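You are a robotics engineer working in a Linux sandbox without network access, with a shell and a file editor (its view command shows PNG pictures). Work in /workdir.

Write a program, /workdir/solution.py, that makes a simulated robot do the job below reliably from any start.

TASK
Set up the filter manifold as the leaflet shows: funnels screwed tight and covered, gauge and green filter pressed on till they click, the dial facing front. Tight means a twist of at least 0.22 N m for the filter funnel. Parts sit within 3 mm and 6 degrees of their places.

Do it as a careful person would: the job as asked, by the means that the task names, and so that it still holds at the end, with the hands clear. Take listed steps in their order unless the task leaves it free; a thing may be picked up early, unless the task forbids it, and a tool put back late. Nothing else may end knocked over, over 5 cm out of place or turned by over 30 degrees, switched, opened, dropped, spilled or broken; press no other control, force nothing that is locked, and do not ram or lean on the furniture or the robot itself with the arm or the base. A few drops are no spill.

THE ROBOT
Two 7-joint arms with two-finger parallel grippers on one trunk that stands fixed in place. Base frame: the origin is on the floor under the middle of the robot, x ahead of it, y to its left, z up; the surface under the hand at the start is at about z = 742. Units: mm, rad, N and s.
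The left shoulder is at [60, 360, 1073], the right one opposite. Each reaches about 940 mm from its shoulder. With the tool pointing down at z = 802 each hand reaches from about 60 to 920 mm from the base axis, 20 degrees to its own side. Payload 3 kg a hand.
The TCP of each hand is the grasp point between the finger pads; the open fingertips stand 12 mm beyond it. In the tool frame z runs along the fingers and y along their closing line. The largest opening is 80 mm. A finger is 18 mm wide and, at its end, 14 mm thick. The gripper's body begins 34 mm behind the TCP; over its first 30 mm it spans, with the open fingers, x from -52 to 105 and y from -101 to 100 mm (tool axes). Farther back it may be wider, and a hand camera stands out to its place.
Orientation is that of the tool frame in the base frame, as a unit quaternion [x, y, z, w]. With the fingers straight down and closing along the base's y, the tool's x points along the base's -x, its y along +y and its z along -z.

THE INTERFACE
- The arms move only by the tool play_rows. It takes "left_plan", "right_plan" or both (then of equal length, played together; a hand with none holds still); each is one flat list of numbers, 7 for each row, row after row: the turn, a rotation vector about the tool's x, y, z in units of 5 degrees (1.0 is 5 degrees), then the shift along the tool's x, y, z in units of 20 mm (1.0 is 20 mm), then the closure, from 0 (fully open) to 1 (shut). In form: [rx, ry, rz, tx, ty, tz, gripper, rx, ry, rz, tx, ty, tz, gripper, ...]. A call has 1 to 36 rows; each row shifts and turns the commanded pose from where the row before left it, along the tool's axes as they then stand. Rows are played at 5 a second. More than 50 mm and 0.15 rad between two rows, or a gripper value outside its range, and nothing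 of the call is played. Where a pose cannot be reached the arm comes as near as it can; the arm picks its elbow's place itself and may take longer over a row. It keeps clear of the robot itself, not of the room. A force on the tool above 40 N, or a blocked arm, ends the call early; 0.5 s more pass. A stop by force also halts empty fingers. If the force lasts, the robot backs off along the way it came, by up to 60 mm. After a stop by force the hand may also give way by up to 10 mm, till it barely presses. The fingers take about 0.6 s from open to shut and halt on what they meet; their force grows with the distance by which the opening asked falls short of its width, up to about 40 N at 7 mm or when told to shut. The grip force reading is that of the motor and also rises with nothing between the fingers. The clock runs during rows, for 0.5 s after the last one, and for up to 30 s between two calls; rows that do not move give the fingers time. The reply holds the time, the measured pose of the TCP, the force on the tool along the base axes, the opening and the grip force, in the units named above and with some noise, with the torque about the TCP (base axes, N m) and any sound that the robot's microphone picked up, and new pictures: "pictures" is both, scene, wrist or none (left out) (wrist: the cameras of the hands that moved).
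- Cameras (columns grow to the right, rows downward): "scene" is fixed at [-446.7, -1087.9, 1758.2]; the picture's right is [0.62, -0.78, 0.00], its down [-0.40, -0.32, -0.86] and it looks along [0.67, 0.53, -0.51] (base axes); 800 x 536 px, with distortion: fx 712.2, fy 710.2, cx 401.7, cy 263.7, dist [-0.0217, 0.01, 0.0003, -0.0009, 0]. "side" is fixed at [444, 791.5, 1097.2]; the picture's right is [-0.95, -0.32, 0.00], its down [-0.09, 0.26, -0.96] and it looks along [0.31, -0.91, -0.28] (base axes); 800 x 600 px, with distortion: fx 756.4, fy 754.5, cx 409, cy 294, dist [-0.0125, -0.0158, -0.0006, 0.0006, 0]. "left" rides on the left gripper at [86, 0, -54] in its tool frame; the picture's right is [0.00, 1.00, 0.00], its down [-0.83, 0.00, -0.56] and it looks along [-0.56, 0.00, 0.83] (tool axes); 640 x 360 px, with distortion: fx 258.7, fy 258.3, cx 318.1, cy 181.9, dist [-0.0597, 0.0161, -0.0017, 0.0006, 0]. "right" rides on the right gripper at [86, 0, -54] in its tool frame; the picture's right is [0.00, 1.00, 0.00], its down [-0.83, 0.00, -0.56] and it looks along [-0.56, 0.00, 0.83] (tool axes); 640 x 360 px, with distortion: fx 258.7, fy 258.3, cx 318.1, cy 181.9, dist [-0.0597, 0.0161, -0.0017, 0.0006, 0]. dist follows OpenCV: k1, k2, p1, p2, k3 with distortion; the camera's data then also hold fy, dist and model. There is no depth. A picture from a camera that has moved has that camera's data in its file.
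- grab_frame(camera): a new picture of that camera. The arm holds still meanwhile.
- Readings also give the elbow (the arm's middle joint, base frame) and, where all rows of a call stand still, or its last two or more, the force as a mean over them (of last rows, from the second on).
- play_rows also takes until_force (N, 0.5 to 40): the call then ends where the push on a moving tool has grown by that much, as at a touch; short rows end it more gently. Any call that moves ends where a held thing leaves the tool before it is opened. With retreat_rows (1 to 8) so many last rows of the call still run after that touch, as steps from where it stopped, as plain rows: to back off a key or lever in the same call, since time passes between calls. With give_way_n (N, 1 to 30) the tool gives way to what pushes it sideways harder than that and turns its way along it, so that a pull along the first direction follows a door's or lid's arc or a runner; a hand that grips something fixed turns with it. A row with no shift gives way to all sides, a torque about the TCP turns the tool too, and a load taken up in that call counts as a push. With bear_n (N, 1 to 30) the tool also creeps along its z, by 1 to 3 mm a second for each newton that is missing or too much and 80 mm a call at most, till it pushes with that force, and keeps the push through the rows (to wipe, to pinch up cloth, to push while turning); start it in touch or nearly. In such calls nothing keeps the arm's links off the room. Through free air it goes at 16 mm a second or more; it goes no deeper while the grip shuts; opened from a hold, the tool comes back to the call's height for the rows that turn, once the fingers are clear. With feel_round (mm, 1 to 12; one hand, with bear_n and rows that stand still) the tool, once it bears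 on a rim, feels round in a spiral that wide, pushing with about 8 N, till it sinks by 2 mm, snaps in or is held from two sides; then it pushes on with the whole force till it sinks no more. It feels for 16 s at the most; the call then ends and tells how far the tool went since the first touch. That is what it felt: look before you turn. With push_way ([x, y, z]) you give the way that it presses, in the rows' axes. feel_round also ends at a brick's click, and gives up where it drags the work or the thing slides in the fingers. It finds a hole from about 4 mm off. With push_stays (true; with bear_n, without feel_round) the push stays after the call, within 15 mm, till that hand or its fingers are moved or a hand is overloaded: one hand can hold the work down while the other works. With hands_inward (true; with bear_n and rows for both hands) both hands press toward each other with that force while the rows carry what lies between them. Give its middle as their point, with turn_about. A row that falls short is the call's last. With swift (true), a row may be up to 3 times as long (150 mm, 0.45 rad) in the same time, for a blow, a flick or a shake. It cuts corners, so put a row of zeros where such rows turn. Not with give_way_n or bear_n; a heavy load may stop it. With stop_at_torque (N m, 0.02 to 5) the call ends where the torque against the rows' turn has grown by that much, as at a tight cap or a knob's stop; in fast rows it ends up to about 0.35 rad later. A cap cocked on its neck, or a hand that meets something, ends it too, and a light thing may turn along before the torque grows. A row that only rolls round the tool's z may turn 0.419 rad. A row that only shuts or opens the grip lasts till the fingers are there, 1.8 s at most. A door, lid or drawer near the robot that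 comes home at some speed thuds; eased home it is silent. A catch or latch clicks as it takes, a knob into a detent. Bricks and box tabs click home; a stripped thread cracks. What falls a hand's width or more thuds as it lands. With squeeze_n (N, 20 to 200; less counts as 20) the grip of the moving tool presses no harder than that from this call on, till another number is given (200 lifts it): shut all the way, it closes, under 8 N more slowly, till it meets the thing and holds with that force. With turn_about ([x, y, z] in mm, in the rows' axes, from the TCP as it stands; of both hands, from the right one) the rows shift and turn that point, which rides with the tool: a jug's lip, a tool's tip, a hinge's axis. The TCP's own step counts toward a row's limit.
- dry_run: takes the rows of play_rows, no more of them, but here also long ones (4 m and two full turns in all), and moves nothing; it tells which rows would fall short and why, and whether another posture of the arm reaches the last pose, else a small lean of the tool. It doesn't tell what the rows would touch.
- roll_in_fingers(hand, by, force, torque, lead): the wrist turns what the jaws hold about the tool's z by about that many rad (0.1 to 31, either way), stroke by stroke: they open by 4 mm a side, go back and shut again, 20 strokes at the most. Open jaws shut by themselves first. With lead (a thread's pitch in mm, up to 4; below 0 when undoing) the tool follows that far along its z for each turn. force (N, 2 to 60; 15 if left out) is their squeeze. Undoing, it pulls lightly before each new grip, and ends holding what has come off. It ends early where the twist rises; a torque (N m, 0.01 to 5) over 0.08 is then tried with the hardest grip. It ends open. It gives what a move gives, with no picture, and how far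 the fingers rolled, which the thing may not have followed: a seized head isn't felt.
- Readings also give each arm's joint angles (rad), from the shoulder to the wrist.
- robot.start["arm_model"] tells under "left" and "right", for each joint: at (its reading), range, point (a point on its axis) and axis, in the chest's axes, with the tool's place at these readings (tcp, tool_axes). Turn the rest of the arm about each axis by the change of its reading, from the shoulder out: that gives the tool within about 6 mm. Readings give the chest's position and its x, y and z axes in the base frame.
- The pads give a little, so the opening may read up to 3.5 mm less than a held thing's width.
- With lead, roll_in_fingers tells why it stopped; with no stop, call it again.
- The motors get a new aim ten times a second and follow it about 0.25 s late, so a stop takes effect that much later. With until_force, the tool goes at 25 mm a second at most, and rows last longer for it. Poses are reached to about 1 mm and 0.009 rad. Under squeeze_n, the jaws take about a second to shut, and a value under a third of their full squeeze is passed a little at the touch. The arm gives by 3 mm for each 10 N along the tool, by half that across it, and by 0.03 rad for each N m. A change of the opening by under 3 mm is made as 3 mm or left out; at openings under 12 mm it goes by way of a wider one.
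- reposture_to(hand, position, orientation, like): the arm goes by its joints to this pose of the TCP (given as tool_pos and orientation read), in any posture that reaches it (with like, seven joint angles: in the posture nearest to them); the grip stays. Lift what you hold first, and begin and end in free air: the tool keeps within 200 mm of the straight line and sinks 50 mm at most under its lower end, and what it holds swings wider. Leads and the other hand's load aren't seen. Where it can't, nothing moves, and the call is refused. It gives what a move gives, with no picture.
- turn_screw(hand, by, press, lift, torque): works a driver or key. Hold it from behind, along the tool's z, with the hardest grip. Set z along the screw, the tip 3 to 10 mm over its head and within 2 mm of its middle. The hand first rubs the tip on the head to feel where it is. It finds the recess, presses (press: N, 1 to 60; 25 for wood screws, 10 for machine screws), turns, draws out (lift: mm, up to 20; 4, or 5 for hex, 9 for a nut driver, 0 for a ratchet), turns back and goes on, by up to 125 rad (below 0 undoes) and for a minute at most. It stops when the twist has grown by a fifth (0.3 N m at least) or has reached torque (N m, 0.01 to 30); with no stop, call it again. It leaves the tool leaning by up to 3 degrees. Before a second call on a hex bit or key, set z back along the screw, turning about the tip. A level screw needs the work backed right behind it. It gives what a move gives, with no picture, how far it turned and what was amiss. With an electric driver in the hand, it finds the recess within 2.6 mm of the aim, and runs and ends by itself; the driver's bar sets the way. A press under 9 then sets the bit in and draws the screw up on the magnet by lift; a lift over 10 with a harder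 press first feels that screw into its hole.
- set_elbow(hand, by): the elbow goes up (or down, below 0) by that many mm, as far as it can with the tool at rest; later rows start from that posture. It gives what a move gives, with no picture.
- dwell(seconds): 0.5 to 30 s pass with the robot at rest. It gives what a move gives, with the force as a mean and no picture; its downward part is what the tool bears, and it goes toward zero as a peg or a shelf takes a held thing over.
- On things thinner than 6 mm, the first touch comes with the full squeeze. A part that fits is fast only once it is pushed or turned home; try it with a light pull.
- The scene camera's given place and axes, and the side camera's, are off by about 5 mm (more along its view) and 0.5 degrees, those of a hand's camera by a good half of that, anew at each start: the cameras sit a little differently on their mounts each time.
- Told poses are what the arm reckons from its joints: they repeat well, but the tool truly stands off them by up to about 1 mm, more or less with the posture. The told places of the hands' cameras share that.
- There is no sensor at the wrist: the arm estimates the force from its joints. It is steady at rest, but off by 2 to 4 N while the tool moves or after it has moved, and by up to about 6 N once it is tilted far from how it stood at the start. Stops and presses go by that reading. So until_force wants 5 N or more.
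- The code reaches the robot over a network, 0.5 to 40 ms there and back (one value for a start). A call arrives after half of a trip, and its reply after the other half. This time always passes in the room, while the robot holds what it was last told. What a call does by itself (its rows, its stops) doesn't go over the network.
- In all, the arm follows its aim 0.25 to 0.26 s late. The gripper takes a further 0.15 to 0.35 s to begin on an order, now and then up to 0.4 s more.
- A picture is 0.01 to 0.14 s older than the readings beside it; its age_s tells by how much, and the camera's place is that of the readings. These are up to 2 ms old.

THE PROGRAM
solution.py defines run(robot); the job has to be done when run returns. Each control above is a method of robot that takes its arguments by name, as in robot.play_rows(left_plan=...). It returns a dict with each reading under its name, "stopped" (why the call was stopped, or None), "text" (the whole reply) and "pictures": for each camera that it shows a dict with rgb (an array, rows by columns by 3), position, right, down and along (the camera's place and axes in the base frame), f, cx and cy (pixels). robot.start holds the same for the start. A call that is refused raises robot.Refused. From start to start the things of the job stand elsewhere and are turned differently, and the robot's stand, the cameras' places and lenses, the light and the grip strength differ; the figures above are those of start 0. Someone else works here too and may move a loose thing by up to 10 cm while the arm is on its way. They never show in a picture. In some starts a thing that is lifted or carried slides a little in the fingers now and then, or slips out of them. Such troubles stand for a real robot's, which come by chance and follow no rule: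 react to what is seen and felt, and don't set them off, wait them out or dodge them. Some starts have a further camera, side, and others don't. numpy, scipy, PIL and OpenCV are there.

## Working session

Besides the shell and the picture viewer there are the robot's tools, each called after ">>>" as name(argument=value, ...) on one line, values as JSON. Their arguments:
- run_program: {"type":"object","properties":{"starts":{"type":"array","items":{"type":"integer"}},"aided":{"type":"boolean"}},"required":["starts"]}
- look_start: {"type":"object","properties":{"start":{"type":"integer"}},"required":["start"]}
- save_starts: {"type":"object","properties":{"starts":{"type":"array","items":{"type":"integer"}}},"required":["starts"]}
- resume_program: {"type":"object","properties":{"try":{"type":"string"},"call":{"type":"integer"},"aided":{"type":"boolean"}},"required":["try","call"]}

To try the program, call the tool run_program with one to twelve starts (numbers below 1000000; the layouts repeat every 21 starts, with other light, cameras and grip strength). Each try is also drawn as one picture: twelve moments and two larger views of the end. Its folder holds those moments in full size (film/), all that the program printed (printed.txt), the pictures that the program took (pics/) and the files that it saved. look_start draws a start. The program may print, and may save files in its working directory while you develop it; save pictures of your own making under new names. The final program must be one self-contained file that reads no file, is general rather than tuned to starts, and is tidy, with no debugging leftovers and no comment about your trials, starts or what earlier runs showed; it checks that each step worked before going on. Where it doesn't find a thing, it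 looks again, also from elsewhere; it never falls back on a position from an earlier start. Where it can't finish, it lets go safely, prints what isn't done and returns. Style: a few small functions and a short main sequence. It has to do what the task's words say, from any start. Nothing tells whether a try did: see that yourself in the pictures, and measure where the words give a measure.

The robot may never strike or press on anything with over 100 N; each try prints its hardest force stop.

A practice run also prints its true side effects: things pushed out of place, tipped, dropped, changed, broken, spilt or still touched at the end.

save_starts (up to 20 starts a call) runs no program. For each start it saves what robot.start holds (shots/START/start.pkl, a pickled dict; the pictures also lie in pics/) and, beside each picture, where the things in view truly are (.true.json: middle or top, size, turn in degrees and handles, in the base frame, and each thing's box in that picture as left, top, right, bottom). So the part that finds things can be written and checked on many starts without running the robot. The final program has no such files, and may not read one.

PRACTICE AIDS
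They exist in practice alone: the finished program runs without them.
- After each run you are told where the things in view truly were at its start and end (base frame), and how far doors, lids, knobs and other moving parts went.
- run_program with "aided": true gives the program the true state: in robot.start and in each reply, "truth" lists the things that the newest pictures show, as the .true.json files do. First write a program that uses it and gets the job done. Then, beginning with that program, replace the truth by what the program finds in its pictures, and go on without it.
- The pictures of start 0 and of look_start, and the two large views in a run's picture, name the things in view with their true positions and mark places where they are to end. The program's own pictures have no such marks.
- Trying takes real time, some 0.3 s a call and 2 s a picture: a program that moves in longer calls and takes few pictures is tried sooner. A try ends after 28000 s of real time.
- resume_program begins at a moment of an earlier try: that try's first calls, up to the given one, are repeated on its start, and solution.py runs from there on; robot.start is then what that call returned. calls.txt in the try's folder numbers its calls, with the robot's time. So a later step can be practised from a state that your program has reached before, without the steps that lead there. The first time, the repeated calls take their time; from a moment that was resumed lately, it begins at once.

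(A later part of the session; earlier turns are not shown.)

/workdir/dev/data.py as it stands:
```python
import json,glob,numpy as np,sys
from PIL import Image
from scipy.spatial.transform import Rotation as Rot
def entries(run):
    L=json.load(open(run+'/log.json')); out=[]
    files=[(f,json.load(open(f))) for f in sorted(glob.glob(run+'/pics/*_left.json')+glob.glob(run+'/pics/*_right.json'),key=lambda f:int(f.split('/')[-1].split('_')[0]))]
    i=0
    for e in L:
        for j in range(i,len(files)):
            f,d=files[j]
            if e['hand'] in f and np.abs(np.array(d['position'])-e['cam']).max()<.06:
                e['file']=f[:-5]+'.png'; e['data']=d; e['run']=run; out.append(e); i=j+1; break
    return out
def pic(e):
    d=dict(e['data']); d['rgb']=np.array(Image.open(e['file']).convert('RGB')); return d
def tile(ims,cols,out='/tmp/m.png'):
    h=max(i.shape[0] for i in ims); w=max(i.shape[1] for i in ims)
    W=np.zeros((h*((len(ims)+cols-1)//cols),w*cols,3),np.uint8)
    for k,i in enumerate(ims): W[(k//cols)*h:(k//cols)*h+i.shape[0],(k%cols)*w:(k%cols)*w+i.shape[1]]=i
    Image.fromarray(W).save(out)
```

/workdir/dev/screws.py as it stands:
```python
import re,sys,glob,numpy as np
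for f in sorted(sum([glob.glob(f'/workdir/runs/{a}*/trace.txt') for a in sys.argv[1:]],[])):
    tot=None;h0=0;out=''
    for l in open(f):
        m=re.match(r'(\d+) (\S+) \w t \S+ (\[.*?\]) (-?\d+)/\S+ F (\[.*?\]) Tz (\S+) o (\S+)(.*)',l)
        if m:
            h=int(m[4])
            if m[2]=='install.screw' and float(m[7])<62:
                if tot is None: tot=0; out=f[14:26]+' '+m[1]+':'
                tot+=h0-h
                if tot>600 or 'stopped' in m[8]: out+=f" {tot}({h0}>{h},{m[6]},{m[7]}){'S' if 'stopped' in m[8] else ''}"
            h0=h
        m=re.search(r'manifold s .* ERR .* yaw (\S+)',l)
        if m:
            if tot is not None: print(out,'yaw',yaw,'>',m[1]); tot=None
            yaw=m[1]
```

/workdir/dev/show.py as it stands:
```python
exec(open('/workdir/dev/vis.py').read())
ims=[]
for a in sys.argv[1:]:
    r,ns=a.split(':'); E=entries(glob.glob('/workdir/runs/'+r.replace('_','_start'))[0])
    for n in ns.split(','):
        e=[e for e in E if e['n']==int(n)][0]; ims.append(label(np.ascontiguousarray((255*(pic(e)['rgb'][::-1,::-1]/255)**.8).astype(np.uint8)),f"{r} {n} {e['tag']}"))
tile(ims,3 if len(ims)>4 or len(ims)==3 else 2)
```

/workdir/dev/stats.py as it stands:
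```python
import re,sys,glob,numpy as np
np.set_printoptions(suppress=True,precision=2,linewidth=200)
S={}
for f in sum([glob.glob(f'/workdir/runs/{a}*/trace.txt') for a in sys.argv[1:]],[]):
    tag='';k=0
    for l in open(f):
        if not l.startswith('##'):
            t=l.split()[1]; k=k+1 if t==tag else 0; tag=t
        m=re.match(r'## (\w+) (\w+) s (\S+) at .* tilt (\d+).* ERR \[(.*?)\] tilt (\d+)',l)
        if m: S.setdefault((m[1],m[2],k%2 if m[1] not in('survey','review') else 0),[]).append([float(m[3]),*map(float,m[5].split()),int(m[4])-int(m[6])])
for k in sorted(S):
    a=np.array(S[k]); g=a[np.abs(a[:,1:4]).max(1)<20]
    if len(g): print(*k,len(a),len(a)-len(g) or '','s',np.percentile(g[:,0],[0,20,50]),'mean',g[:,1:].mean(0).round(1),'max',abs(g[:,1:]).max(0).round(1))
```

```bash
cd /workdir && sed -n 60,108p runs/017_start103/trace.txt | cut -c1-220; python3 dev/screws.py 017 | cut -c1-220; python3 dev/show.py 017_103:50,51,52,53 2>&1 | tail -2
```

```text
37 set_down l t 103.7 [632.0, -64.9, 773.0] -19/10/0 F [-1.9, 1.9, -0.1] Tz 0.02 o 48.4 ["stopped in row 13 (left hand): the force on the tool changed by as much as was asked; the commanded pose now lies on the row's lin
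38 release.jaws l t 105.0 [632.0, -64.9, 773.0] -19/10/0 F [-2.0, 2.0, 0.0] Tz 0.01 o 68.5 
39 set_down l t 106.7 [631.9, -64.5, 833.0] -19/10/0 F [-0.6, 1.2, -2.2] Tz 0.07 o 68.5 
## plan green filter right 2 16/10/0 > 46/10/0 None
40 approach.park l t 111.3 [520.5, 430.0, 1049.7] 0/0/0 F [2.0, -0.7, -0.3] Tz 0.0 o 68.5 
41 pick.approach r t 115.9 [631.9, -65.4, 846.8] 16/10/0 F [-1.0, -0.4, -0.5] Tz 0.27 o 74.1 
## refind filter s 1.24 at [634.5 -65.3 770. ] tilt 1 ERR [ 1.5 -0.3  0. ] tilt 0 moved [1.6 0.2 0.1]
42 pick.approach r t 117.1 [634.5, -66.1, 800.4] 16/10/0 F [1.6, -1.8, 1.7] Tz 0.18 o 74.1 
## refind filter s 1.19 at [633.5 -65.3 770.6] tilt 1 ERR [ 0.5 -0.3  0.6] tilt 0 moved [-1.  -0.1  0.6]
43 pick r t 119.3 [632.4, -64.9, 771.8] 16/10/0 F [-0.9, 0.9, -0.1] Tz 0.17 o 74.1 
44 pick.jaws r t 121.2 [632.4, -65.0, 771.7] 16/10/0 F [-0.9, 0.8, -0.1] Tz 0.18 o 48.4 
45 pick r t 122.7 [632.6, -65.1, 794.1] 16/10/0 F [-0.8, -0.9, -2.2] Tz -0.09 o 48.4 
46 install r t 125.2 [748.5, -177.1, 878.9] 34/10/0 F [-0.6, -2.1, -0.4] Tz 0.09 o 0.0 ['stopped in row 9 (right hand): the held thing left the tool; the commanded pose is now the measured one']
## SETBACK the green filter slipped out of the fingers
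47 sweep.park r t 128.3 [520.2, -430.4, 1050.4] 0/0/0 F [0.7, -1.5, -1.6] Tz -0.02 o 0.0 
48 sweep.jaws l t 129.7 [520.4, 430.0, 1049.1] 0/0/0 F [0.3, -1.4, -0.4] Tz 0.03 o 79.9 
49 sweep l t 133.0 [680.9, 20.2, 980.1] 0/-10/0 F [0.7, -0.8, -1.9] Tz 0.05 o 79.9 
50 sweep l t 134.7 [680.5, 160.6, 980.7] 0/-10/0 F [2.7, -0.3, -1.5] Tz -0.02 o 79.9 
51 sweep l t 136.5 [681.5, 299.7, 980.8] 0/-10/0 F [-0.5, 0.3, -1.6] Tz -0.1 o 79.9 
52 sweep.park l t 139.4 [520.8, 428.2, 1049.8] 0/0/0 F [0.4, -0.7, -1.7] Tz 0.04 o 79.9 
53 sweep.jaws r t 140.9 [520.3, -429.9, 1050.0] 0/0/0 F [-0.3, -0.8, 0.0] Tz -0.04 o 79.4 
54 sweep r t 143.2 [680.5, -540.3, 981.6] 0/-10/0 F [0.4, 0.3, 0.2] Tz -0.05 o 79.4 
55 sweep r t 145.2 [680.3, -399.8, 980.8] 0/-10/0 F [-1.0, -1.1, 0.5] Tz -0.12 o 79.4 
56 sweep r t 147.1 [680.1, -260.2, 981.3] 0/-10/0 F [-0.2, -1.7, -1.4] Tz -0.16 o 79.4 
57 sweep r t 149.0 [681.8, -120.0, 980.8] 0/-10/0 F [0.1, -1.0, -0.7] Tz -0.12 o 79.4 
## review support s 1.12 at [645.  291.2 764.2] tilt 1 ERR [0.  0.2 0.2] tilt 0 moved [ 0.2  0.3 -0.1]
## review support s 1.09 at [744.8 288.5 764.5] tilt 1 ERR [ 0.8 -0.5  0.5] tilt 0 moved [ 0.2  0.2 -0.1]
## review support s 1.08 at [844.5 285.8 764.8] tilt 1 ERR [ 0.5 -0.2  0.8] tilt 0 moved [ 0.3  0.3 -0.2]
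## review cover s 1.09 at [ 663.7 -466.1  765. ] tilt 1 ERR [ 0.7 -0.1  0. ] tilt 0 moved [0.2 0.2 0.4]
## review cover s 1.09 at [ 863.8 -464.1  765.9] tilt 2 ERR [ 0.8 -1.1  0.9] tilt 0 moved [0.3 0.1 0.6]
## review cover s 1.04 at [ 763.5 -465.1  765.5] tilt 1 ERR [ 0.5 -1.1  0.5] tilt 0 moved [0.1 0.1 0.5]
## review funnel s 1.21 at [ 762.5 -355.   790.8] tilt 0 ERR [ 1.5 -1.   0.8] tilt 0 moved [0.1 0.1 0.5]
## review funnel s 1.14 at [ 662.6 -356.   790.3] tilt 1 ERR [ 1.6 -0.   0.3] tilt 0 moved [0.3 0.1 0.4]
## review funnel s 1.01 at [ 862.7 -354.1  790.1] tilt 0 ERR [ 1.7 -1.1  0.1] tilt 0 moved [0.  0.  0.3]
## survey manifold s 1.11 at [819.2 -93.7 790.9] tilt 0 yaw 0.7 ERR [ 1.2  0.3 -0.1] tilt 0 yaw 1.0
## survey support s 1.12 at [644.9 291.1 764.2] tilt 0 ERR [-0.1  0.1  0.2] tilt 0
## survey support s 1.09 at [744.7 288.4 764.5] tilt 0 ERR [ 0.7 -0.6  0.5] tilt 0
## survey support s 1.08 at [844.4 285.7 764.8] tilt 0 ERR [ 0.4 -0.3  0.8] tilt 0
## survey cover s 1.09 at [ 663.7 -466.1  765. ] tilt 0 ERR [ 0.7 -0.1  0. ] tilt 0
## survey cover s 1.09 at [ 863.8 -464.1  765.9] tilt 0 ERR [ 0.8 -1.1  0.9] tilt 0
## survey cover s 1.04 at [ 763.6 -465.1  765.5] tilt 0 ERR [ 0.6 -1.1  0.5] tilt 0
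## survey funnel s 1.21 at [ 762.5 -355.   790.8] tilt 0 ERR [ 1.5 -1.   0.8] tilt 0
## survey funnel s 1.14 at [ 662.6 -356.   790.3] tilt 0 ERR [ 1.6 -0.   0.3] tilt 0
## survey funnel s 1.01 at [ 862.7 -354.2  790.1] tilt 0 ERR [ 1.7 -1.2  0.1] tilt 0
## survey filter s 1.03 at [ 785.7 -162.4  766.8] tilt 55 ERR [ 1.7 -1.4 -1.2] tilt 56
## done 1 cpu 130
## SETBACK no green filter can be taken
58 sweep.park r t 181.7 [520.3, -430.7, 1048.9] 0/0/0 F [-0.2, 0.1, -0.1] Tz 0.16 o 79.4 
59 sweep.jaws l t 183.4 [519.8, 428.7, 1049.3] 0/0/0 F [-0.8, -0.7, -2.5] Tz 0.12 o 79.9 
017_start100 138: 632(67>-23,-0.13,58.0) 686(67>13,-0.19,58.0) 722(13>-23,-0.17,58.0) 730(67>59,0.1,57.6)S 735(67>62,0.65,58.0)S yaw 2.0 > 2.0
017_start100 187: 654(97>43,0.03,57.2) 675(43>22,-0.17,57.2) 724(97>48,0.54,58.0)S 725(97>96,-0.41,57.6)S yaw 2.0 > 1.0
017_start100 240: 631(107>17,-0.21,57.2) 684(107>54,-0.03,57.2) 720(54>18,-0.38,57.2)S 722(107>105,-0.3,57.2)S yaw 1.0 > 0.0
017_start101 120: 630(70>-20,-0.1,57.7) 683(70>17,-0.09,57.7) 720(17>-20,-0.01,57.7) 727(70>63,-0.27,57.7)S 779(70>18,0.77,57.5) 816(18>-19,0.36,55.9) yaw 0.0 > -3.0
017_start102 131: 629(68>-22,-0.12,58.0) 682(69>16,-0.07,58.0) 720(16>-22,-0.09,58.0) 725(68>63,-0.57,58.0)S 729(68>64,0.72,57.5)S yaw -2.0 > -2.0
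017_start102 180: 630(103>13,-0.17,57.5) 683(103>50,-0.06,57.5) 719(50>14,0.13,57.5) 725(103>97,0.32,57.7)S 726(103>102,0.35,57.0)S yaw -2.0 > -2.0
017_start102 229: 629(108>18,-0.25,58.0) 682(108>55,-0.28,58.0) 719(55>18,-0.11,58.0) 723(108>104,0.19,58.0)S 724(109>108,-0.09,57.5)S yaw -2.0 > -3.0
017_start104 132: 631(69>-21,0.14,57.6) 685(69>15,0.13,57.6) 720(15>-20,0.22,57.6) 724(69>65,0.11,57.6)S 777(70>17,0.69,57.0) 814(17>-20,0.59,57.6) 816(69>67,-0.37,57.6)S 825(69>60,-0.74,57.0)S yaw -1.0 > -9.0
017_start104 211: 653(94>41,-0.03,57.9) 674(41>20,-0.07,57.9) 721(94>47,-0.24,57.6)S 722(94>93,0.33,57.3)S yaw -9.0 > -10.0
017_start104 319: 629(105>15,0.08,57.9) 682(105>52,0.03,57.6) 719(52>15,0.38,57.6) 721(105>103,-0.33,57.9)S 722(105>104,-0.32,57.6)S yaw -10.0 > -10.0
017_start105 132: 630(67>-23,-0.01,57.4) 683(67>14,-0.13,57.4) 720(14>-23,-0.06,57.4) 725(67>62,-0.41,57.4)S 729(67>63,-0.49,57.0)S yaw -3.0 > -3.0
017_start105 181: 650(101>48,-0.09,57.4) 682(48>16,0.02,57.4) 725(102>59,0.06,57.4)S 728(102>99,-0.49,57.0)S yaw -3.0 > -3.0
017_start105 230: 629(107>17,-0.13,57.4) 682(107>54,-0.08,57.4) 719(54>17,0.16,57.4) 722(106>103,-0.22,57.4)S 725(107>104,0.36,57.0)S yaw -3.0 > -4.0
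017_start106 130: 632(66>-24,0.06,57.4) 686(66>12,0.02,57.4) 722(12>-24,0.18,57.4) 726(66>62,-0.17,57.3)S 778(66>14,0.79,57.9) 788(14>4,-0.83,57.8)S yaw -4.0 > -44.0
017_start107 120: 630(64>-26,-0.04,58.1) 683(64>11,-0.03,58.1) 720(11>-26,0.19,58.1) 725(64>59,0.37,58.1)S 730(64>59,-0.74,57.6)S yaw -6.0 > -6.0
017_start107 169: 630(104>14,-0.14,57.8) 684(104>50,-0.17,57.6) 720(50>14,-0.07,57.6) 722(104>102,-0.37,57.8)S 727(104>99,-0.4,57.6)S yaw -6.0 > -7.0
017_start107 218: 630(108>18,-0.09,57.6) 683(108>55,-0.14,57.4) 720(55>18,0.03,57.4) 723(108>105,0.37,57.4)S 723(108>108,-0.32,56.9)S yaw -7.0 > -7.0
017_start108 138: 633(66>-24,0.14,57.8) 687(67>13,-0.04,57.8) 724(13>-24,-0.03,57.8) 739(67>52,-0.46,57.6)S 741(67>65,-0.03,57.0)S yaw -4.0 > -4.0
017_start108 200: 648(101>48,0.16,57.4) 680(48>16,-0.02,57.4) 725(101>56,0.0,57.0)S 726(101>100,0.54,57.0)S yaw -4.0 > -4.0
017_start108 249: 631(106>16,-0.08,57.6) 685(107>53,0.16,57.4) 721(53>17,0.06,57.4) 724(106>103,0.09,57.4)S 727(107>104,0.46,57.0)S yaw -4.0 > -4.0
017_start109 120: 630(71>-19,0.06,57.7) 683(71>18,0.08,57.7) 720(18>-19,0.07,57.7) 725(71>66,0.1,57.7)S 726(71>70,0.62,57.7)S yaw 1.0 > 1.0
017_start109 169: 654(91>37,0.13,57.0) 675(37>16,-0.19,57.0) 728(91>38,-0.07,57.7) 749(38>17,0.74,57.7) 754(90>85,-0.3,57.7)S 754(92>92,-0.11,57.0)S yaw 1.0 > -1.0
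017_start109 227: 640(101>21,0.05,57.7) 693(101>48,0.11,57.0) 720(48>21,0.33,57.0) 722(101>99,-0.38,58.1)S 723(101>100,-0.58,58.1)S yaw -1.0 > -1.0
017_start110 145: 632(64>-27,-0.1,57.6) 685(64>11,-0.06,57.6) 722(11>-26,-0.07,57.6) 726(64>60,-0.08,57.6)S 727(64>63,-0.11,57.2)S yaw -1.0 > -1.0
017_start110 194: 640(94>13,0.04,58.1) 694(94>40,0.0,57.4) 720(40>14,-0.04,57.4) 724(94>90,0.14,57.6)S 726(94>92,-0.4,57.0)S yaw -1.0 > -1.0
017_start110 247: 630(104>14,0.16,58.1) 684(104>50,0.1,57.6) 720(50>14,0.08,57.6) 724(104>100,0.56,58.1)S 725(104>103,-0.08,57.6)S yaw -1.0 > -1.0
017_start111 121: 629(72>-18,0.1,57.7) 683(72>18,-0.05,57.7) 719(18>-18,0.0,57.7) 726(72>65,-0.18,57.7)S 727(73>72,-0.66,57.7)S yaw 2.0 > 2.0
017_start111 170: 630(93>22,-0.19,57.7) 683(92>39,-0.28,58.0) 699(39>23,-0.14,58.0) 723(92>68,-0.69,58.0)S 775(92>40,0.59,57.7) 792(40>23,0.72,57.5) 793(92>91,-0.41,57.5)S 794(93>92,-0.46,57.2)S yaw 2.0 > 0.0
017_start111 236: 650(103>49,-0.13,57.7) 682(49>17,-0.1,57.7) 724(103>61,-0.01,57.2)S 730(103>97,-0.35,57.5)S yaw 0.0 > -1.0
      ~~~~~~~~~~~~~~~~~~~~~~~~~~~~~~~~^^^
IndexError: list index out of range
```

```bash
cd /workdir && cat dev/x_torque.py; grep -n "screw" runs/018_start105/trace.txt | tail -60 | cut -c1-200
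```

```text
def run(robot):
    h=Hand(robot,'right',-1); h.closure=1; p=h.pos; r0=h.rot
    h.move((p-1.3*Z,turned(-76)*r0),turn=3)
    for i in range(30):
        h.play([np.r_[h.rot.inv().apply(-Z)/5,0,0,0,1],[0]*6+[1],[0]*6+[1]],pictures='wrist' if i%3==2 else 'none')
        T=[(t['name'][-5:],t['yaw']) for t in h.reply.get('truth',[]) if t['name']=='filter manifold' or t['name']=='filter funnel' and norm(np.array(t['centre'][:2])-p[:2])<20] if i%3==2 else ''
        print(i,'%.1f'%(630+h.twist(p,r0)-h.twist(p,h.rot)),h.read('wrist_torque')[2],*T)grep: runs/018_start105/trace.txt: No such file or directory
```

```bash
cd /workdir && cat runs/018_start105/printed.txt; sed -n 120,175p runs/017_start108/trace.txt | cut -c1-200 | head -5;  grep "screw\|insert" runs/017_start108/trace.txt | head -45 | cut -c1-230
```

```text
0 706.8 -0.15
1 708.0 -0.09
2 709.1 -0.06 ('unnel', -19.0) ('ifold', -93.0)
3 710.2 -0.01
4 710.8 -0.03
5 712.0 -0.09 ('unnel', -22.0) ('ifold', -93.0)
6 713.0 -0.07
7 714.1 0.01
8 715.3 0.02 ('unnel', -25.0) ('ifold', -93.0)
9 715.9 -0.16
10 717.1 -0.07
11 718.1 -0.07 ('unnel', -28.0) ('ifold', -93.0)
12 719.1 0.01
13 720.2 -0.11
14 720.9 -0.15 ('unnel', -31.0) ('ifold', -93.0)
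15 721.7 0.09
16 722.4 0.03
17 723.4 0.35 ('unnel', -33.0) ('ifold', -93.0)
18 724.4 0.2
19 725.2 0.06
20 725.7 0.47 ('unnel', -36.0) ('ifold', -93.0)
21 726.7 0.88
22 727.4 0.35
23 728.7 0.64 ('unnel', -38.0) ('ifold', -94.0)
24 729.4 0.63
25 730.7 0.93
26 731.2 1.01 ('unnel', -39.0) ('ifold', -94.0)
27 732.6 0.85
28 733.3 0.89
29 734.3 0.09 ('unnel', -41.0) ('ifold', -95.0)
78 approach.park l t 199.9 [518.5, 430.3, 1039.0] 0/0/0 F [0.4, 0.5, -0.7] Tz -0.1 o 58.9 
79 pick.approach r t 204.4 [637.8, -123.4, 837.7] 11/10/0 F [-2.4, 0.6, 1.3] Tz -0.04 o 63.8 
## refind support s 1.11 at [ 638.8 -123.9  750.6] tilt 1 ERR [-0.2  0.1  0.6] tilt 0 moved [ 0.4 -0.7  0.5]
80 pick.approach r t 205.6 [638.1, -124.2, 792.8] 11/10/0 F [-1.3, 0.0, 1.6] Tz 0.08 o 63.8 
## refind support s 0.92 at [ 639.  -123.8  750.3] tilt 0 ERR [-0.   0.2  0.3] tilt 0 moved [ 0.1  0.1 -0.3]
20 install.insert l t 71.1 [828.9, 2.0, 855.8] -4/30/0 F [1.5, 1.1, 0.4] Tz -0.11 o 43.4 
21 install.insert l t 74.8 [829.7, 1.2, 839.0] -3/30/0 F [1.2, 0.8, 1.5] Tz -0.17 o 43.4 ["stopped in row 16 (left hand): the force on the tool changed by as much as was asked; the commanded pose now lies on the row's lin"]
47 install.insert r t 126.9 [811.2, -304.1, 835.8] 42/10/0 F [-0.4, 0.3, 2.0] Tz 0.16 o 48.6 
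48 install.insert r t 130.6 [811.5, -303.4, 819.8] 42/10/0 F [-1.3, 0.4, 1.4] Tz 0.2 o 48.6 ["stopped in row 16 (right hand): the force on the tool changed by as much as was asked; the commanded pose now lies on the row's li"]
64 install.insert r t 161.5 [826.0, -69.4, 857.5] 21/20/0 F [-1.7, 1.0, 2.6] Tz 0.11 o 38.7 
65 install.insert r t 165.2 [825.6, -69.0, 840.7] 21/20/0 F [-1.6, 1.0, 1.8] Tz -0.12 o 38.7 ["stopped in row 16 (right hand): the force on the tool changed by as much as was asked; the commanded pose now lies on the row's li"]
103 install.insert r t 286.7 [820.0, -151.3, 859.3] 41/10/0 F [-1.4, 1.4, 2.1] Tz 0.13 o 38.7 
104 install.insert r t 290.9 [820.7, -151.2, 839.8] 41/10/0 F [-0.6, 0.8, 0.7] Tz 0.19 o 38.7 ["stopped in row 18 (right hand): the force on the tool changed by as much as was asked; the commanded pose now lies on the row's li"]
125 install.insert r t 342.9 [816.9, -232.6, 857.5] 1/10/0 F [-0.3, 0.6, 0.7] Tz 0.38 o 38.6 
126 install.insert r t 346.5 [816.5, -232.5, 839.9] 1/10/0 F [-0.6, 0.0, 0.9] Tz 0.09 o 38.6 ["stopped in row 15 (right hand): the force on the tool changed by as much as was asked; the commanded pose now lies on the row's li"]
136 install.insert r t 368.6 [827.0, -68.8, 912.6] 66/25/0 F [-0.2, 1.3, 1.6] Tz 0.04 o 57.8 
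137 install.insert r t 371.9 [827.0, -68.6, 895.0] 67/25/0 F [-1.0, 0.3, 1.8] Tz 0.24 o 57.8 ["stopped in row 14 (right hand): the force on the tool changed by as much as was asked; the commanded pose now lies on the row's li"]
138 install.screw r t 378.9 [826.8, -68.1, 894.4] -24/25/0 F [1.3, -4.4, -2.8] Tz 0.18 o 57.8 
140 install.screw r t 384.0 [826.0, -67.5, 894.7] 66/25/0 F [-0.8, 0.4, 1.8] Tz 0.0 o 65.8 
141 screw.jaws r t 385.8 [826.5, -68.1, 895.3] 66/25/0 F [-2.7, -1.7, 2.3] Tz 0.0 o 57.8 
142 install.screw r t 392.6 [826.6, -67.8, 894.2] -23/25/0 F [-7.3, -8.4, 4.7] Tz -0.05 o 57.8 
144 install.screw r t 397.5 [826.4, -64.9, 891.2] 67/25/0 F [-0.6, 1.3, 1.7] Tz -0.03 o 65.8 
145 screw.jaws r t 399.1 [826.8, -65.2, 891.6] 67/25/0 F [-0.6, 1.0, 1.5] Tz 0.03 o 57.9 
146 install.screw r t 405.8 [826.8, -68.5, 890.8] -24/25/0 F [1.3, -3.0, 0.6] Tz 0.07 o 57.9 
148 install.screw r t 410.7 [826.0, -65.5, 893.8] 67/25/0 F [-0.7, 1.0, 1.6] Tz 0.14 o 65.9 
149 screw.jaws r t 412.6 [825.7, -65.1, 893.6] 67/25/0 F [-2.3, 3.3, 2.0] Tz 0.21 o 57.9 
150 install.screw r t 419.5 [827.0, -68.5, 892.9] -24/25/0 F [-3.4, -6.6, 5.5] Tz -0.01 o 57.9 
152 install.screw r t 424.4 [826.7, -66.5, 890.7] 67/25/0 F [-0.5, 1.1, 1.6] Tz 0.17 o 65.9 
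153 screw.jaws r t 426.2 [826.1, -65.9, 890.4] 67/25/0 F [-1.3, 1.0, 1.4] Tz 0.13 o 57.9 
154 install.screw r t 433.2 [826.6, -67.9, 889.8] -23/25/0 F [-0.1, -2.1, 0.6] Tz -0.01 o 57.9 
156 install.screw r t 437.6 [827.9, -69.2, 891.1] 66/25/0 F [-1.5, 0.7, 1.4] Tz 0.12 o 65.9 
157 screw.jaws r t 439.5 [827.1, -67.9, 891.7] 67/25/0 F [-3.5, 2.8, 1.3] Tz 0.07 o 57.9 
158 install.screw r t 446.4 [826.7, -66.9, 890.8] -24/25/0 F [-4.3, -2.5, 2.3] Tz -0.02 o 57.9 
160 install.screw r t 451.5 [827.4, -68.3, 889.7] 66/25/0 F [-0.9, 1.1, 2.7] Tz 0.04 o 65.9 
161 screw.jaws r t 453.3 [826.8, -67.6, 890.0] 66/25/0 F [-2.0, 0.1, 3.7] Tz 0.12 o 57.8 
162 install.screw r t 460.1 [826.3, -66.9, 889.2] -24/25/0 F [-2.1, -4.2, 0.2] Tz 0.14 o 57.8 
164 install.screw r t 464.8 [827.3, -68.7, 889.3] 67/25/0 F [-1.3, 0.7, 1.9] Tz 0.07 o 65.8 
165 screw.jaws r t 466.4 [827.0, -68.2, 889.4] 67/25/0 F [-0.6, 2.0, 2.3] Tz 0.13 o 57.8 
166 install.screw r t 474.1 [826.4, -67.6, 888.9] 13/25/0 F [-5.6, 3.2, 1.6] Tz -0.04 o 57.8 
167 install.screw r t 479.9 [826.4, -66.7, 888.6] -24/25/0 F [-1.9, 4.6, 0.8] Tz -0.03 o 57.8 
169 install.screw r t 485.0 [827.4, -71.4, 889.0] 67/25/0 F [-1.2, 0.9, 2.6] Tz -0.01 o 65.8 
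170 screw.jaws r t 486.8 [826.9, -70.3, 889.1] 67/25/0 F [-3.4, 2.0, 1.8] Tz 0.13 o 57.8 
171 install.screw r t 489.8 [826.0, -70.4, 889.2] 52/25/0 F [-2.9, 1.0, 1.6] Tz -0.46 o 57.6 ['stopped in row 13 (right hand): the torque grew by the amount asked; the commanded pose is now the measured one']
173 install.screw r t 492.2 [826.5, -69.2, 888.5] 67/25/0 F [0.4, 0.9, 2.3] Tz 0.02 o 65.6 
174 screw.jaws r t 494.1 [826.8, -69.6, 888.7] 67/25/0 F [0.4, 0.5, 2.0] Tz 0.24 o 57.1 
175 install.screw r t 495.1 [826.7, -69.7, 888.7] 65/25/0 F [-1.0, -0.5, 1.9] Tz -0.03 o 57.0 ['stopped in row 3 (right hand): the torque grew by the amount asked; the commanded pose is now the measured one']
198 install.insert r t 574.5 [821.4, -148.7, 912.1] 102/25/0 F [-0.4, 1.4, 0.3] Tz 0.2 o 57.9 
199 install.insert r t 577.8 [822.1, -149.3, 895.8] 101/25/0 F [-1.3, 1.5, 2.5] Tz 0.19 o 57.8 ["stopped in row 13 (right hand): the force on the tool changed by as much as was asked; the commanded pose now lies on the row's li"]
200 install.screw r t 584.3 [821.2, -148.9, 895.1] 16/25/0 F [4.1, -2.5, 0.2] Tz 0.09 o 57.8 
202 install.screw r t 589.2 [819.6, -148.0, 896.0] 101/25/0 F [-0.6, 1.2, 1.5] Tz 0.08 o 65.8 
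```

```bash
cd /workdir && for f in runs/017*/trace.txt runs/016*/trace.txt; do grep -q "left the tool" $f && { echo $f; grep -B3 "left the tool" $f | cut -c1-150; grep -A60 "left the tool" $f | grep "## survey" | grep -v "tilt 0 ERR" | cut -c1-150; }; done; grep -l "left the tool" runs/01[345]*/printed.txt; cat dev/drop.py | head -40; cat dev/t_plan.py
```

```text
runs/017_start100/trace.txt
114 pick r t 281.1 [658.4, -348.4, 807.5] 0/25/0 F [1.5, -0.7, 0.1] Tz -0.15 o 79.9 
115 pick.jaws r t 282.9 [658.4, -348.3, 807.7] 0/25/0 F [1.4, -0.3, -0.1] Tz -0.14 o 58.0 
116 pick r t 284.4 [658.7, -348.2, 829.2] 0/25/0 F [0.6, -0.3, -1.3] Tz -0.17 o 58.0 
117 install r t 285.7 [658.8, -348.1, 909.5] 0/25/0 F [0.4, -0.4, -0.3] Tz -0.17 o 0.0 ['stopped in row 3 (right hand): the held thing left the tool; 
## survey manifold s 1.08 at [812.2 -83.9 778. ] tilt 0 yaw 1.8 ERR [-1.8  0.1  1. ] tilt 0 yaw 2.0
runs/017_start102/trace.txt
282 pick r t 789.4 [634.7, -481.9, 766.8] -5/5/0 F [-2.0, 1.9, 2.0] Tz 0.02 o 40.9 
283 pick.jaws r t 790.8 [634.6, -481.9, 766.9] -5/5/0 F [-1.9, 1.9, 2.1] Tz 0.03 o 16.9 
284 pick r t 792.3 [634.9, -482.0, 789.0] -5/5/0 F [-1.7, 1.6, 0.2] Tz -0.01 o 16.9 
285 install r t 793.4 [634.5, -481.5, 885.2] -5/5/0 F [-2.4, 2.8, -0.2] Tz -0.05 o 0.0 ['stopped in row 4 (right hand): the held thing left the tool; 
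## survey manifold s 1.07 at [ 805.2 -118.1  782.8] tilt 0 yaw -2.4 ERR [ 0.2 -0.1 -0.2] tilt 0 yaw -3.0
runs/017_start103/trace.txt
43 pick r t 119.3 [632.4, -64.9, 771.8] 16/10/0 F [-0.9, 0.9, -0.1] Tz 0.17 o 74.1 
44 pick.jaws r t 121.2 [632.4, -65.0, 771.7] 16/10/0 F [-0.9, 0.8, -0.1] Tz 0.18 o 48.4 
45 pick r t 122.7 [632.6, -65.1, 794.1] 16/10/0 F [-0.8, -0.9, -2.2] Tz -0.09 o 48.4 
46 install r t 125.2 [748.5, -177.1, 878.9] 34/10/0 F [-0.6, -2.1, -0.4] Tz 0.09 o 0.0 ['stopped in row 9 (right hand): the held thing left the tool; 
## survey manifold s 1.11 at [819.2 -93.7 790.9] tilt 0 yaw 0.7 ERR [ 1.2  0.3 -0.1] tilt 0 yaw 1.0
## survey filter s 1.03 at [ 785.7 -162.4  766.8] tilt 55 ERR [ 1.7 -1.4 -1.2] tilt 56
## survey manifold s 1.10 at [818.9 -94.1 791. ] tilt 0 yaw 0.7 ERR [ 0.9 -0.1  0. ] tilt 0 yaw 1.0
runs/017_start108/trace.txt
81 pick r t 207.8 [638.9, -123.8, 764.1] 11/10/0 F [-1.2, 0.1, 1.6] Tz 0.18 o 63.8 
82 pick.jaws r t 209.7 [638.8, -123.8, 763.9] 11/10/0 F [-1.3, 0.0, 1.6] Tz 0.18 o 38.6 
83 pick r t 211.2 [638.2, -123.9, 786.1] 11/10/0 F [-1.1, -1.0, 1.0] Tz 0.04 o 38.6 
84 install r t 212.8 [653.0, -125.7, 891.4] 11/10/0 F [-2.4, 0.0, 1.5] Tz -0.04 o 0.0 ['heard: thud', 'stopped in row 5 (right hand): the held thing l
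## survey manifold s 1.16 at [ 821.9 -151.   782.6] tilt 0 yaw -3.5 ERR [-0.1  0.   0.6] tilt 0 yaw -4.0
## survey support s 0.95 at [ 620.2 -107.   750. ] tilt 49 ERR [0.2 0.  0. ] tilt 49
runs/017_start111/trace.txt
290 pick r t 784.1 [750.3, -433.2, 767.3] -5/15/0 F [-0.6, -0.8, -0.6] Tz -0.12 o 40.8 
291 pick.jaws r t 785.6 [751.2, -433.1, 767.2] -5/15/0 F [-1.0, -1.8, -1.0] Tz -0.13 o 16.9 
292 pick r t 787.1 [750.7, -433.3, 789.1] -5/15/0 F [-0.9, -0.4, -2.7] Tz -0.11 o 16.9 
293 install r t 788.5 [750.3, -434.1, 890.9] -5/15/0 F [-1.3, -1.2, -0.6] Tz 0.1 o 0.0 ['stopped in row 4 (right hand): the held thing left the tool; 
## survey manifold s 1.06 at [809.4 -62.1 782.4] tilt 0 yaw -0.6 ERR [-0.6 -0.1  0.4] tilt 0 yaw -1.0
runs/016_start0/trace.txt
129 pick l t 320.2 [854.7, 258.8, 773.9] -5/15/0 F [0.8, 0.3, 0.2] Tz 0.13 o 63.4 
130 pick.jaws l t 321.5 [854.7, 258.8, 774.0] -5/15/0 F [0.9, 0.3, 0.0] Tz 0.13 o 38.6 
131 pick l t 323.0 [854.8, 258.7, 796.2] -5/15/0 F [0.8, 0.7, -1.0] Tz -0.07 o 38.6 
132 set_down l t 326.6 [649.7, -81.2, 816.6] -17/15/0 F [1.5, 0.4, 0.1] Tz 0.14 o 0.0 ['stopped in row 16 (left hand): the held thing left the tool; t
--
350 pick r t 980.0 [720.4, -497.2, 772.1] -5/10/0 F [-0.2, 0.2, 2.3] Tz 0.06 o 40.9 
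351 pick.jaws r t 981.3 [720.4, -497.2, 771.9] -5/10/0 F [-0.1, 0.1, 2.3] Tz 0.06 o 16.8 
352 pick r t 982.8 [720.3, -497.1, 794.2] -5/10/0 F [0.7, 0.0, -1.2] Tz 0.2 o 16.8 
353 install r t 985.4 [755.4, -367.0, 964.6] -1/10/0 F [-0.9, -1.2, 0.9] Tz 0.01 o 0.0 ['heard: thud', 'stopped in row 11 (right hand): the held thing
## survey manifold s 1.10 at [ 819.9 -128.5  787.6] tilt 0 yaw -3.0 ERR [-0.1 -0.5  0.6] tilt 0 yaw -3.0
## survey support s 0.88 at [707.6  13.1 754.6] tilt 179 ERR [-0.4 -0.9 -0.4] tilt 180
## survey manifold s 1.06 at [ 819.7 -129.7  787.3] tilt 0 yaw -3.7 ERR [-0.3  0.3  0.3] tilt 0 yaw -4.0
runs/013_start0/printed.txt
runs/014_start7/printed.txt
import numpy as np, json
np.set_printoptions(suppress=True)
from scipy.spatial.transform import Rotation as Rot
UP=np.array([0,0,1.])
def facing(heading,lean):
    return Rot.from_euler('ZY',[heading,180-lean],degrees=True)
def yawed(a): return Rot.from_euler('z',a,degrees=True)
class Trouble(Exception): pass
LOG=[]; N=[0]
class Hand:
    def __init__(s,robot,name,cell):
        s.robot,s.name,s.reply,s.cell=robot,name,robot.start,cell
        s.side=1 if name=='left' else -1
        s.shoulder=np.array([60,360*s.side,1073.]); s.closure=0.
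        s.aim,s.aim_rot=s.pos,s.rot
    def read(s,k): return s.reply[f'{s.name}_{k}']
    pos=property(lambda s:np.array(s.read('tool_pos')))
    rot=property(lambda s:Rot.from_quat(s.read('orientation')))
    def play(s,rows,tag='',**k):
        s.reply=l=s.robot.play_rows(**{s.name+'_plan':[float(x) for x in np.ravel(rows)]},**k); N[0]+=1
        for r in rows:
            s.aim=s.aim+s.aim_rot.apply(np.array(r[3:6])*20); s.aim_rot=s.aim_rot*Rot.from_rotvec(np.array(r[:3])*5,degrees=True)
        extra=[x[:150] for x in l['text'].split('\n') if not x.startswith(('left_','right_','chest','clock','truth')) and 'joints allow' not in x]
        print(N[0],tag,s.name[0],'t',l['clock'],s.pos,'d',(s.pos-s.aim).round(1),(s.rot*s.aim_rot.inv()).as_rotvec(degrees=True).round(1),'F',l.get(s.name+'_mean force',s.read('ft_force')),'T',s.read('wrist_torque'),'o',s.read('opening'),s.read('grip_force'),extra or '')
        if l.get('pictures'):
            LOG.append(dict(n=N[0],tag=tag,hand=s.name,pos=list(s.pos),quat=list(s.rot.as_quat()),opening=s.read('opening'),truth=l.get('truth',[]),cam=list(map(float,l['pictures'][s.name]['position']))))
            json.dump(LOG,open('log.json','w'))
            s.cell.truth=l.get('truth',[])
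        if l['stopped'] or 'out of reach' in l['text']: s.aim,s.aim_rot=s.pos,s.rot
        return l
    def rows(s,path,step=35,turn=8):
        out=[];p0,R0=s.aim,s.aim_rot
        for p,R in path:
            R=R0 if R is None else R
            d=np.array(p,float)-p0; w=(R0.inv()*R).as_rotvec(degrees=True)
            n=int(max(1,np.ceil(np.linalg.norm(d)/step),np.ceil(np.linalg.norm(w)/turn)))
            for i in range(n):
                out.append([*(w/n/5),*((R0*Rot.from_rotvec(w*i/n,degrees=True)).inv().apply(d/n)/20),s.closure])
            p0,R0=np.array(p,float),R
        return out
exec(open('/workdir/dev/vis.py').read())
class R: start={}
def work(r):
    out=[r[-12:]]; T={}
    for e in entries(r):
        if e['tag']=='survey' and e['n']<14:
            for t in things(e): T[tuple(t.t['centre'])]=t
    job=Job(R); b=job.bench; b.manifold=[t for t in T.values() if t.kind is MANIFOLD][0]; b.loose=[t for t in T.values() if t.kind is not MANIFOLD]; b.laid_out=list(b.loose); t0=time.time()
    out.append(str(b.manifold.pos.round()))
    def hl(r): h=np.degrees(np.arctan2(-r.apply(Y)[0],r.apply(Y)[1])); return '%d/%d'%(round(h),round(np.degrees(np.arcsin((turned(-h)*r).apply(Z)[0]))))
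    for kind,y in STEPS:
        while True:
            p=job.plan(b.stock(kind),b.seat(kind,y)); b.loose.remove(p.part)
            out.append(f"{kind.name.split()[1][:3]}{p.part.pos[0]:.0f}{p.hand.name[0].upper()} {p.cost:.0f} {hl(p.part.rot*p.hold)}>{hl(p.end)}{'*' if p.spot is not None else ''}")
            if p.spot is None: break
            b.loose.append(Thing(kind,p.spot,p.end*p.hold.inv()).settled(25))
        if kind is FUNNEL: out[-1]+=str([hl(x) for x in job.planner().stroke(p.hand,b.seat(kind,y).pos+68*Z,p.end)])
        b.note(b.done+[(kind,y)])
    return ' | '.join(out)+f' {time.time()-t0:.0f}s'
with Pool(2) as p:
    for o in p.imap(work,RUNS[:6]): print(o)
```

```bash
cd /workdir && python3 dev/stats.py 016 017; cat dev/vis.py
```

```text
check_load cover 0 33  s [0.68 0.73 0.77] mean [-0.6  0.   0.4  1. ] max [1.6 1.2 1.2 2. ]
check_load cover 1 33  s [0.7  0.72 0.76] mean [-0.6 -0.   0.5  1.4] max [1.7 1.2 1.3 3. ]
check_load filter 0 13  s [0.98 1.08 1.11] mean [0.  0.2 0.2 0.8] max [1.2 1.  1.2 1. ]
check_load filter 1 13  s [0.99 1.04 1.09] mean [-0.1  0.3  0.3  0.9] max [0.7 1.  1.5 1. ]
check_load funnel 0 39  s [1.05 1.12 1.17] mean [-0.1  0.5  0.4  0.1] max [0.7 1.7 1.1 1. ]
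check_load funnel 1 36  s [1.06 1.17 1.2 ] mean [-0.   0.4  0.4  0.1] max [0.9 2.  1.3 1. ]
check_load gauge 0 14  s [1.27 1.3  1.33] mean [-0.2  0.  -0.3  0.1] max [0.8 0.8 0.8 1. ]
check_load gauge 1 14  s [1.27 1.32 1.35] mean [-0.   0.  -0.   0.1] max [0.7 1.  0.6 1. ]
check_load support 0 39  s [0.54 0.63 0.7 ] mean [0.3 0.2 0.1 0.5] max [1.9 1.8 1.6 1. ]
check_load support 1 39  s [0.5  0.65 0.72] mean [0.4 0.3 0.  0.5] max [1.7 1.4 2.1 2. ]
install cover 0 33  s [0.77 0.94 1.01] mean [ 0.2  0.2 -0.4  1.8] max [2.1 1.1 2.2 4. ]
install support 0 39  s [0.61 1.03 1.07] mean [ 0.9  0.  -0.5  0.8] max [2.5 1.6 1.6 2. ]
refind cover 0 40 4 s [0.94 1.05 1.16] mean [-0.   0.1 -0.2  1.2] max [1.5 1.2 1.3 2. ]
refind cover 1 36  s [0.82 0.94 0.99] mean [-0.7  0.2  0.4  1. ] max [1.7 1.2 1.6 1. ]
refind filter 0 28  s [1.11 1.14 1.19] mean [ 0.1 -0.   0.3  0.4] max [1.6 1.  1.1 1. ]
refind filter 1 28  s [1.1  1.19 1.23] mean [-0.3  0.   0.4  0.8] max [1.  0.9 1.4 1. ]
refind funnel 0 45 4 s [1.13 1.3  1.38] mean [ 0.8  0.1 -0.1  0. ] max [2.3 1.4 1.3 0. ]
refind funnel 1 41 1 s [0.97 1.12 1.17] mean [0.4 0.1 0.3 0. ] max [1.5 1.1 0.9 1. ]
refind gauge 0 14  s [1.04 1.26 1.31] mean [ 0.  -0.2  0.1  0. ] max [0.9 0.8 0.5 0. ]
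refind gauge 1 14  s [1.13 1.2  1.33] mean [-0.3 -0.1  0.2  0. ] max [1.3 0.7 0.7 0. ]
refind support 0 78 4 s [0.79 1.13 1.15] mean [ 0.2 -0.  -0.   0.6] max [1.4 1.  2.3 1. ]
refind support 1 74 1 s [0.88 0.94 1.  ] mean [ 0.4  0.1 -0.   0.7] max [1.5 2.1 1.5 2. ]
refind_manifold manifold 0 138 3 s [0.39 1.05 1.19] mean [-0.1  0.1  0.2  0. ] max [5.9 5.5 0.9 0. ]
refind_manifold manifold 1 99  s [0.59 1.05 1.18] mean [0.  0.1 0.1 0. ] max [1.3 1.1 1.  0. ]
review cover 0 144 4 s [0.61 0.78 1.08] mean [ 0.2 -0.3  0.1  0.8] max [2.6 2.1 1.5 2. ]
review filter 0 18 4 s [1.01 1.01 1.02] mean [ 1.4 -1.4 -0.9 -1. ] max [1.6 1.6 1.4 1. ]
review funnel 0 80 2 s [0.95 1.07 1.16] mean [ 1.2 -0.5 -0.1  0.5] max [4.4 1.8 5.8 3. ]
review support 0 86 8 s [0.03 0.92 1.09] mean [ 0.3 -0.3  0.3  0.8] max [2.1 2.7 3.  2. ]
survey cover 0 152  s [0.72 1.04 1.11] mean [ 0.5 -0.3 -0.   0. ] max [2.6 2.1 1.9 0. ]
survey filter 0 29  s [0.85 0.92 1.01] mean [ 0.8 -1.   0.1 -0.5] max [1.7 1.6 2.5 1. ]
survey funnel 0 126 1 s [0.7  1.05 1.16] mean [ 0.9 -0.4 -0.1  0. ] max [4.6 2.4 5.8 0. ]
survey gauge 0 14  s [1.   1.07 1.16] mean [ 0.2 -0.4 -0.5  0. ] max [1.4 1.  0.8 0. ]
survey manifold 0 65 3 s [0.77 1.06 1.1 ] mean [ 0.1 -0.1  0.2  0. ] max [1.8 1.9 1.1 0. ]
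survey support 0 97  s [0.88 1.08 1.1 ] mean [ 0.3 -0.4  0.  -0. ] max [2.2 1.7 1.5 1. ]
import sys,os,pickle,time; sys.path[:0]=['/workdir/dev','/workdir/src']
os.environ['OMP_NUM_THREADS']=os.environ['OPENBLAS_NUM_THREADS']='1'
from data import *
for f in sorted(glob.glob('/workdir/src/[a-z]_*.py')): exec(compile(open(f).read(),f,'exec'))
cv2.setNumThreads(0)
from multiprocessing import Pool
np.set_printoptions(suppress=True,precision=2,linewidth=200)
RUNS=sorted(glob.glob('/workdir/runs/01[345]*'))
def raw(e): return View(pic(e),np.array(e['pos']),Rot.from_quat(e['quat']),e['opening'],np.zeros(6),np.ones(3)*100)
def mounts(fresh=False):
    if not fresh and os.path.exists('/tmp/mounts2.pkl'): return pickle.load(open('/tmp/mounts2.pkl','rb'))
    M={}
    for r in RUNS:
        E=entries(r)
        for h in ('left','right'):
            M[r,h]=calibrate([raw(e) for e in [e for e in E if e['hand']==h and e['tag']=='survey'][:2]])
    pickle.dump(M,open('/tmp/mounts2.pkl','wb')); return M
MOUNTS=mounts()
def view(e):
    m=(np.array(e['mount']),np.array(e['grey'])) if 'mount' in e else MOUNTS[e['run'],e['hand']]
    return View(pic(e),np.array(e['pos']),Rot.from_quat(e['quat']),e['opening'],*m)
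def draw(v,pts,s=3,col=(255,0,0),im=None,gain=1.4):
    if im is None: im=cv2.resize((255*(v.picture['rgb']/255.)**(1/gain)).astype(np.uint8),None,fx=s,fy=s,interpolation=cv2.INTER_CUBIC)
    for p in v.project(pts): cv2.circle(im,tuple(np.rint(((p+.5)*s-.5)*4).astype(int).tolist()),4,col,-1,cv2.LINE_AA,2)
    return im
def crop(v,im,P,s,w,h):
    u=np.rint((v.project(P)+.5)*s).astype(int); im=np.pad(im,((h,h),(w,w),(0,0))); u=np.clip(u,0,v.size*s).astype(int)
    return im[u[1]+h//2:u[1]+h//2+h,u[0]+w//2:u[0]+w//2+w][::-1,::-1].copy()
def label(im,t):
    for i,l in enumerate(t.split('\n')): cv2.putText(im,l,(2,13+14*i),0,.45,(255,255,0))
    return im
NAMES={'vacuum gauge':(GAUGE,67),'pump guard filter':(FILTER,48),'membrane support':(SUPPORT,26),'filter funnel':(FUNNEL,80),'funnel cover':(COVER,29),'filter manifold':(MANIFOLD,90)}
HEIGHT={k:h for k,h in NAMES.values()}
def things(e):
    out=[]
    for t in e['truth']:
        if t['name'] in NAMES:
            k,h=NAMES[t['name']]
            o=Thing(k,np.array([*t['centre'][:2],(t['centre'][2]-h/2+t['foot_top_z'][0]+t['foot_top_z'][1]-h)/3]),turned(t['yaw']+90)); o.t=t; out.append(o)
    return out
def centre(t): return t.at(Z*HEIGHT[t.kind]/2)
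def miss(t,T):
    c=[o for o in T if o.kind is t.kind]
    if not c: return np.ones(3)*999,None
    o=min(c,key=lambda o:norm(centre(t)-o.t['centre'])); return centre(t)-o.t['centre'],o
```

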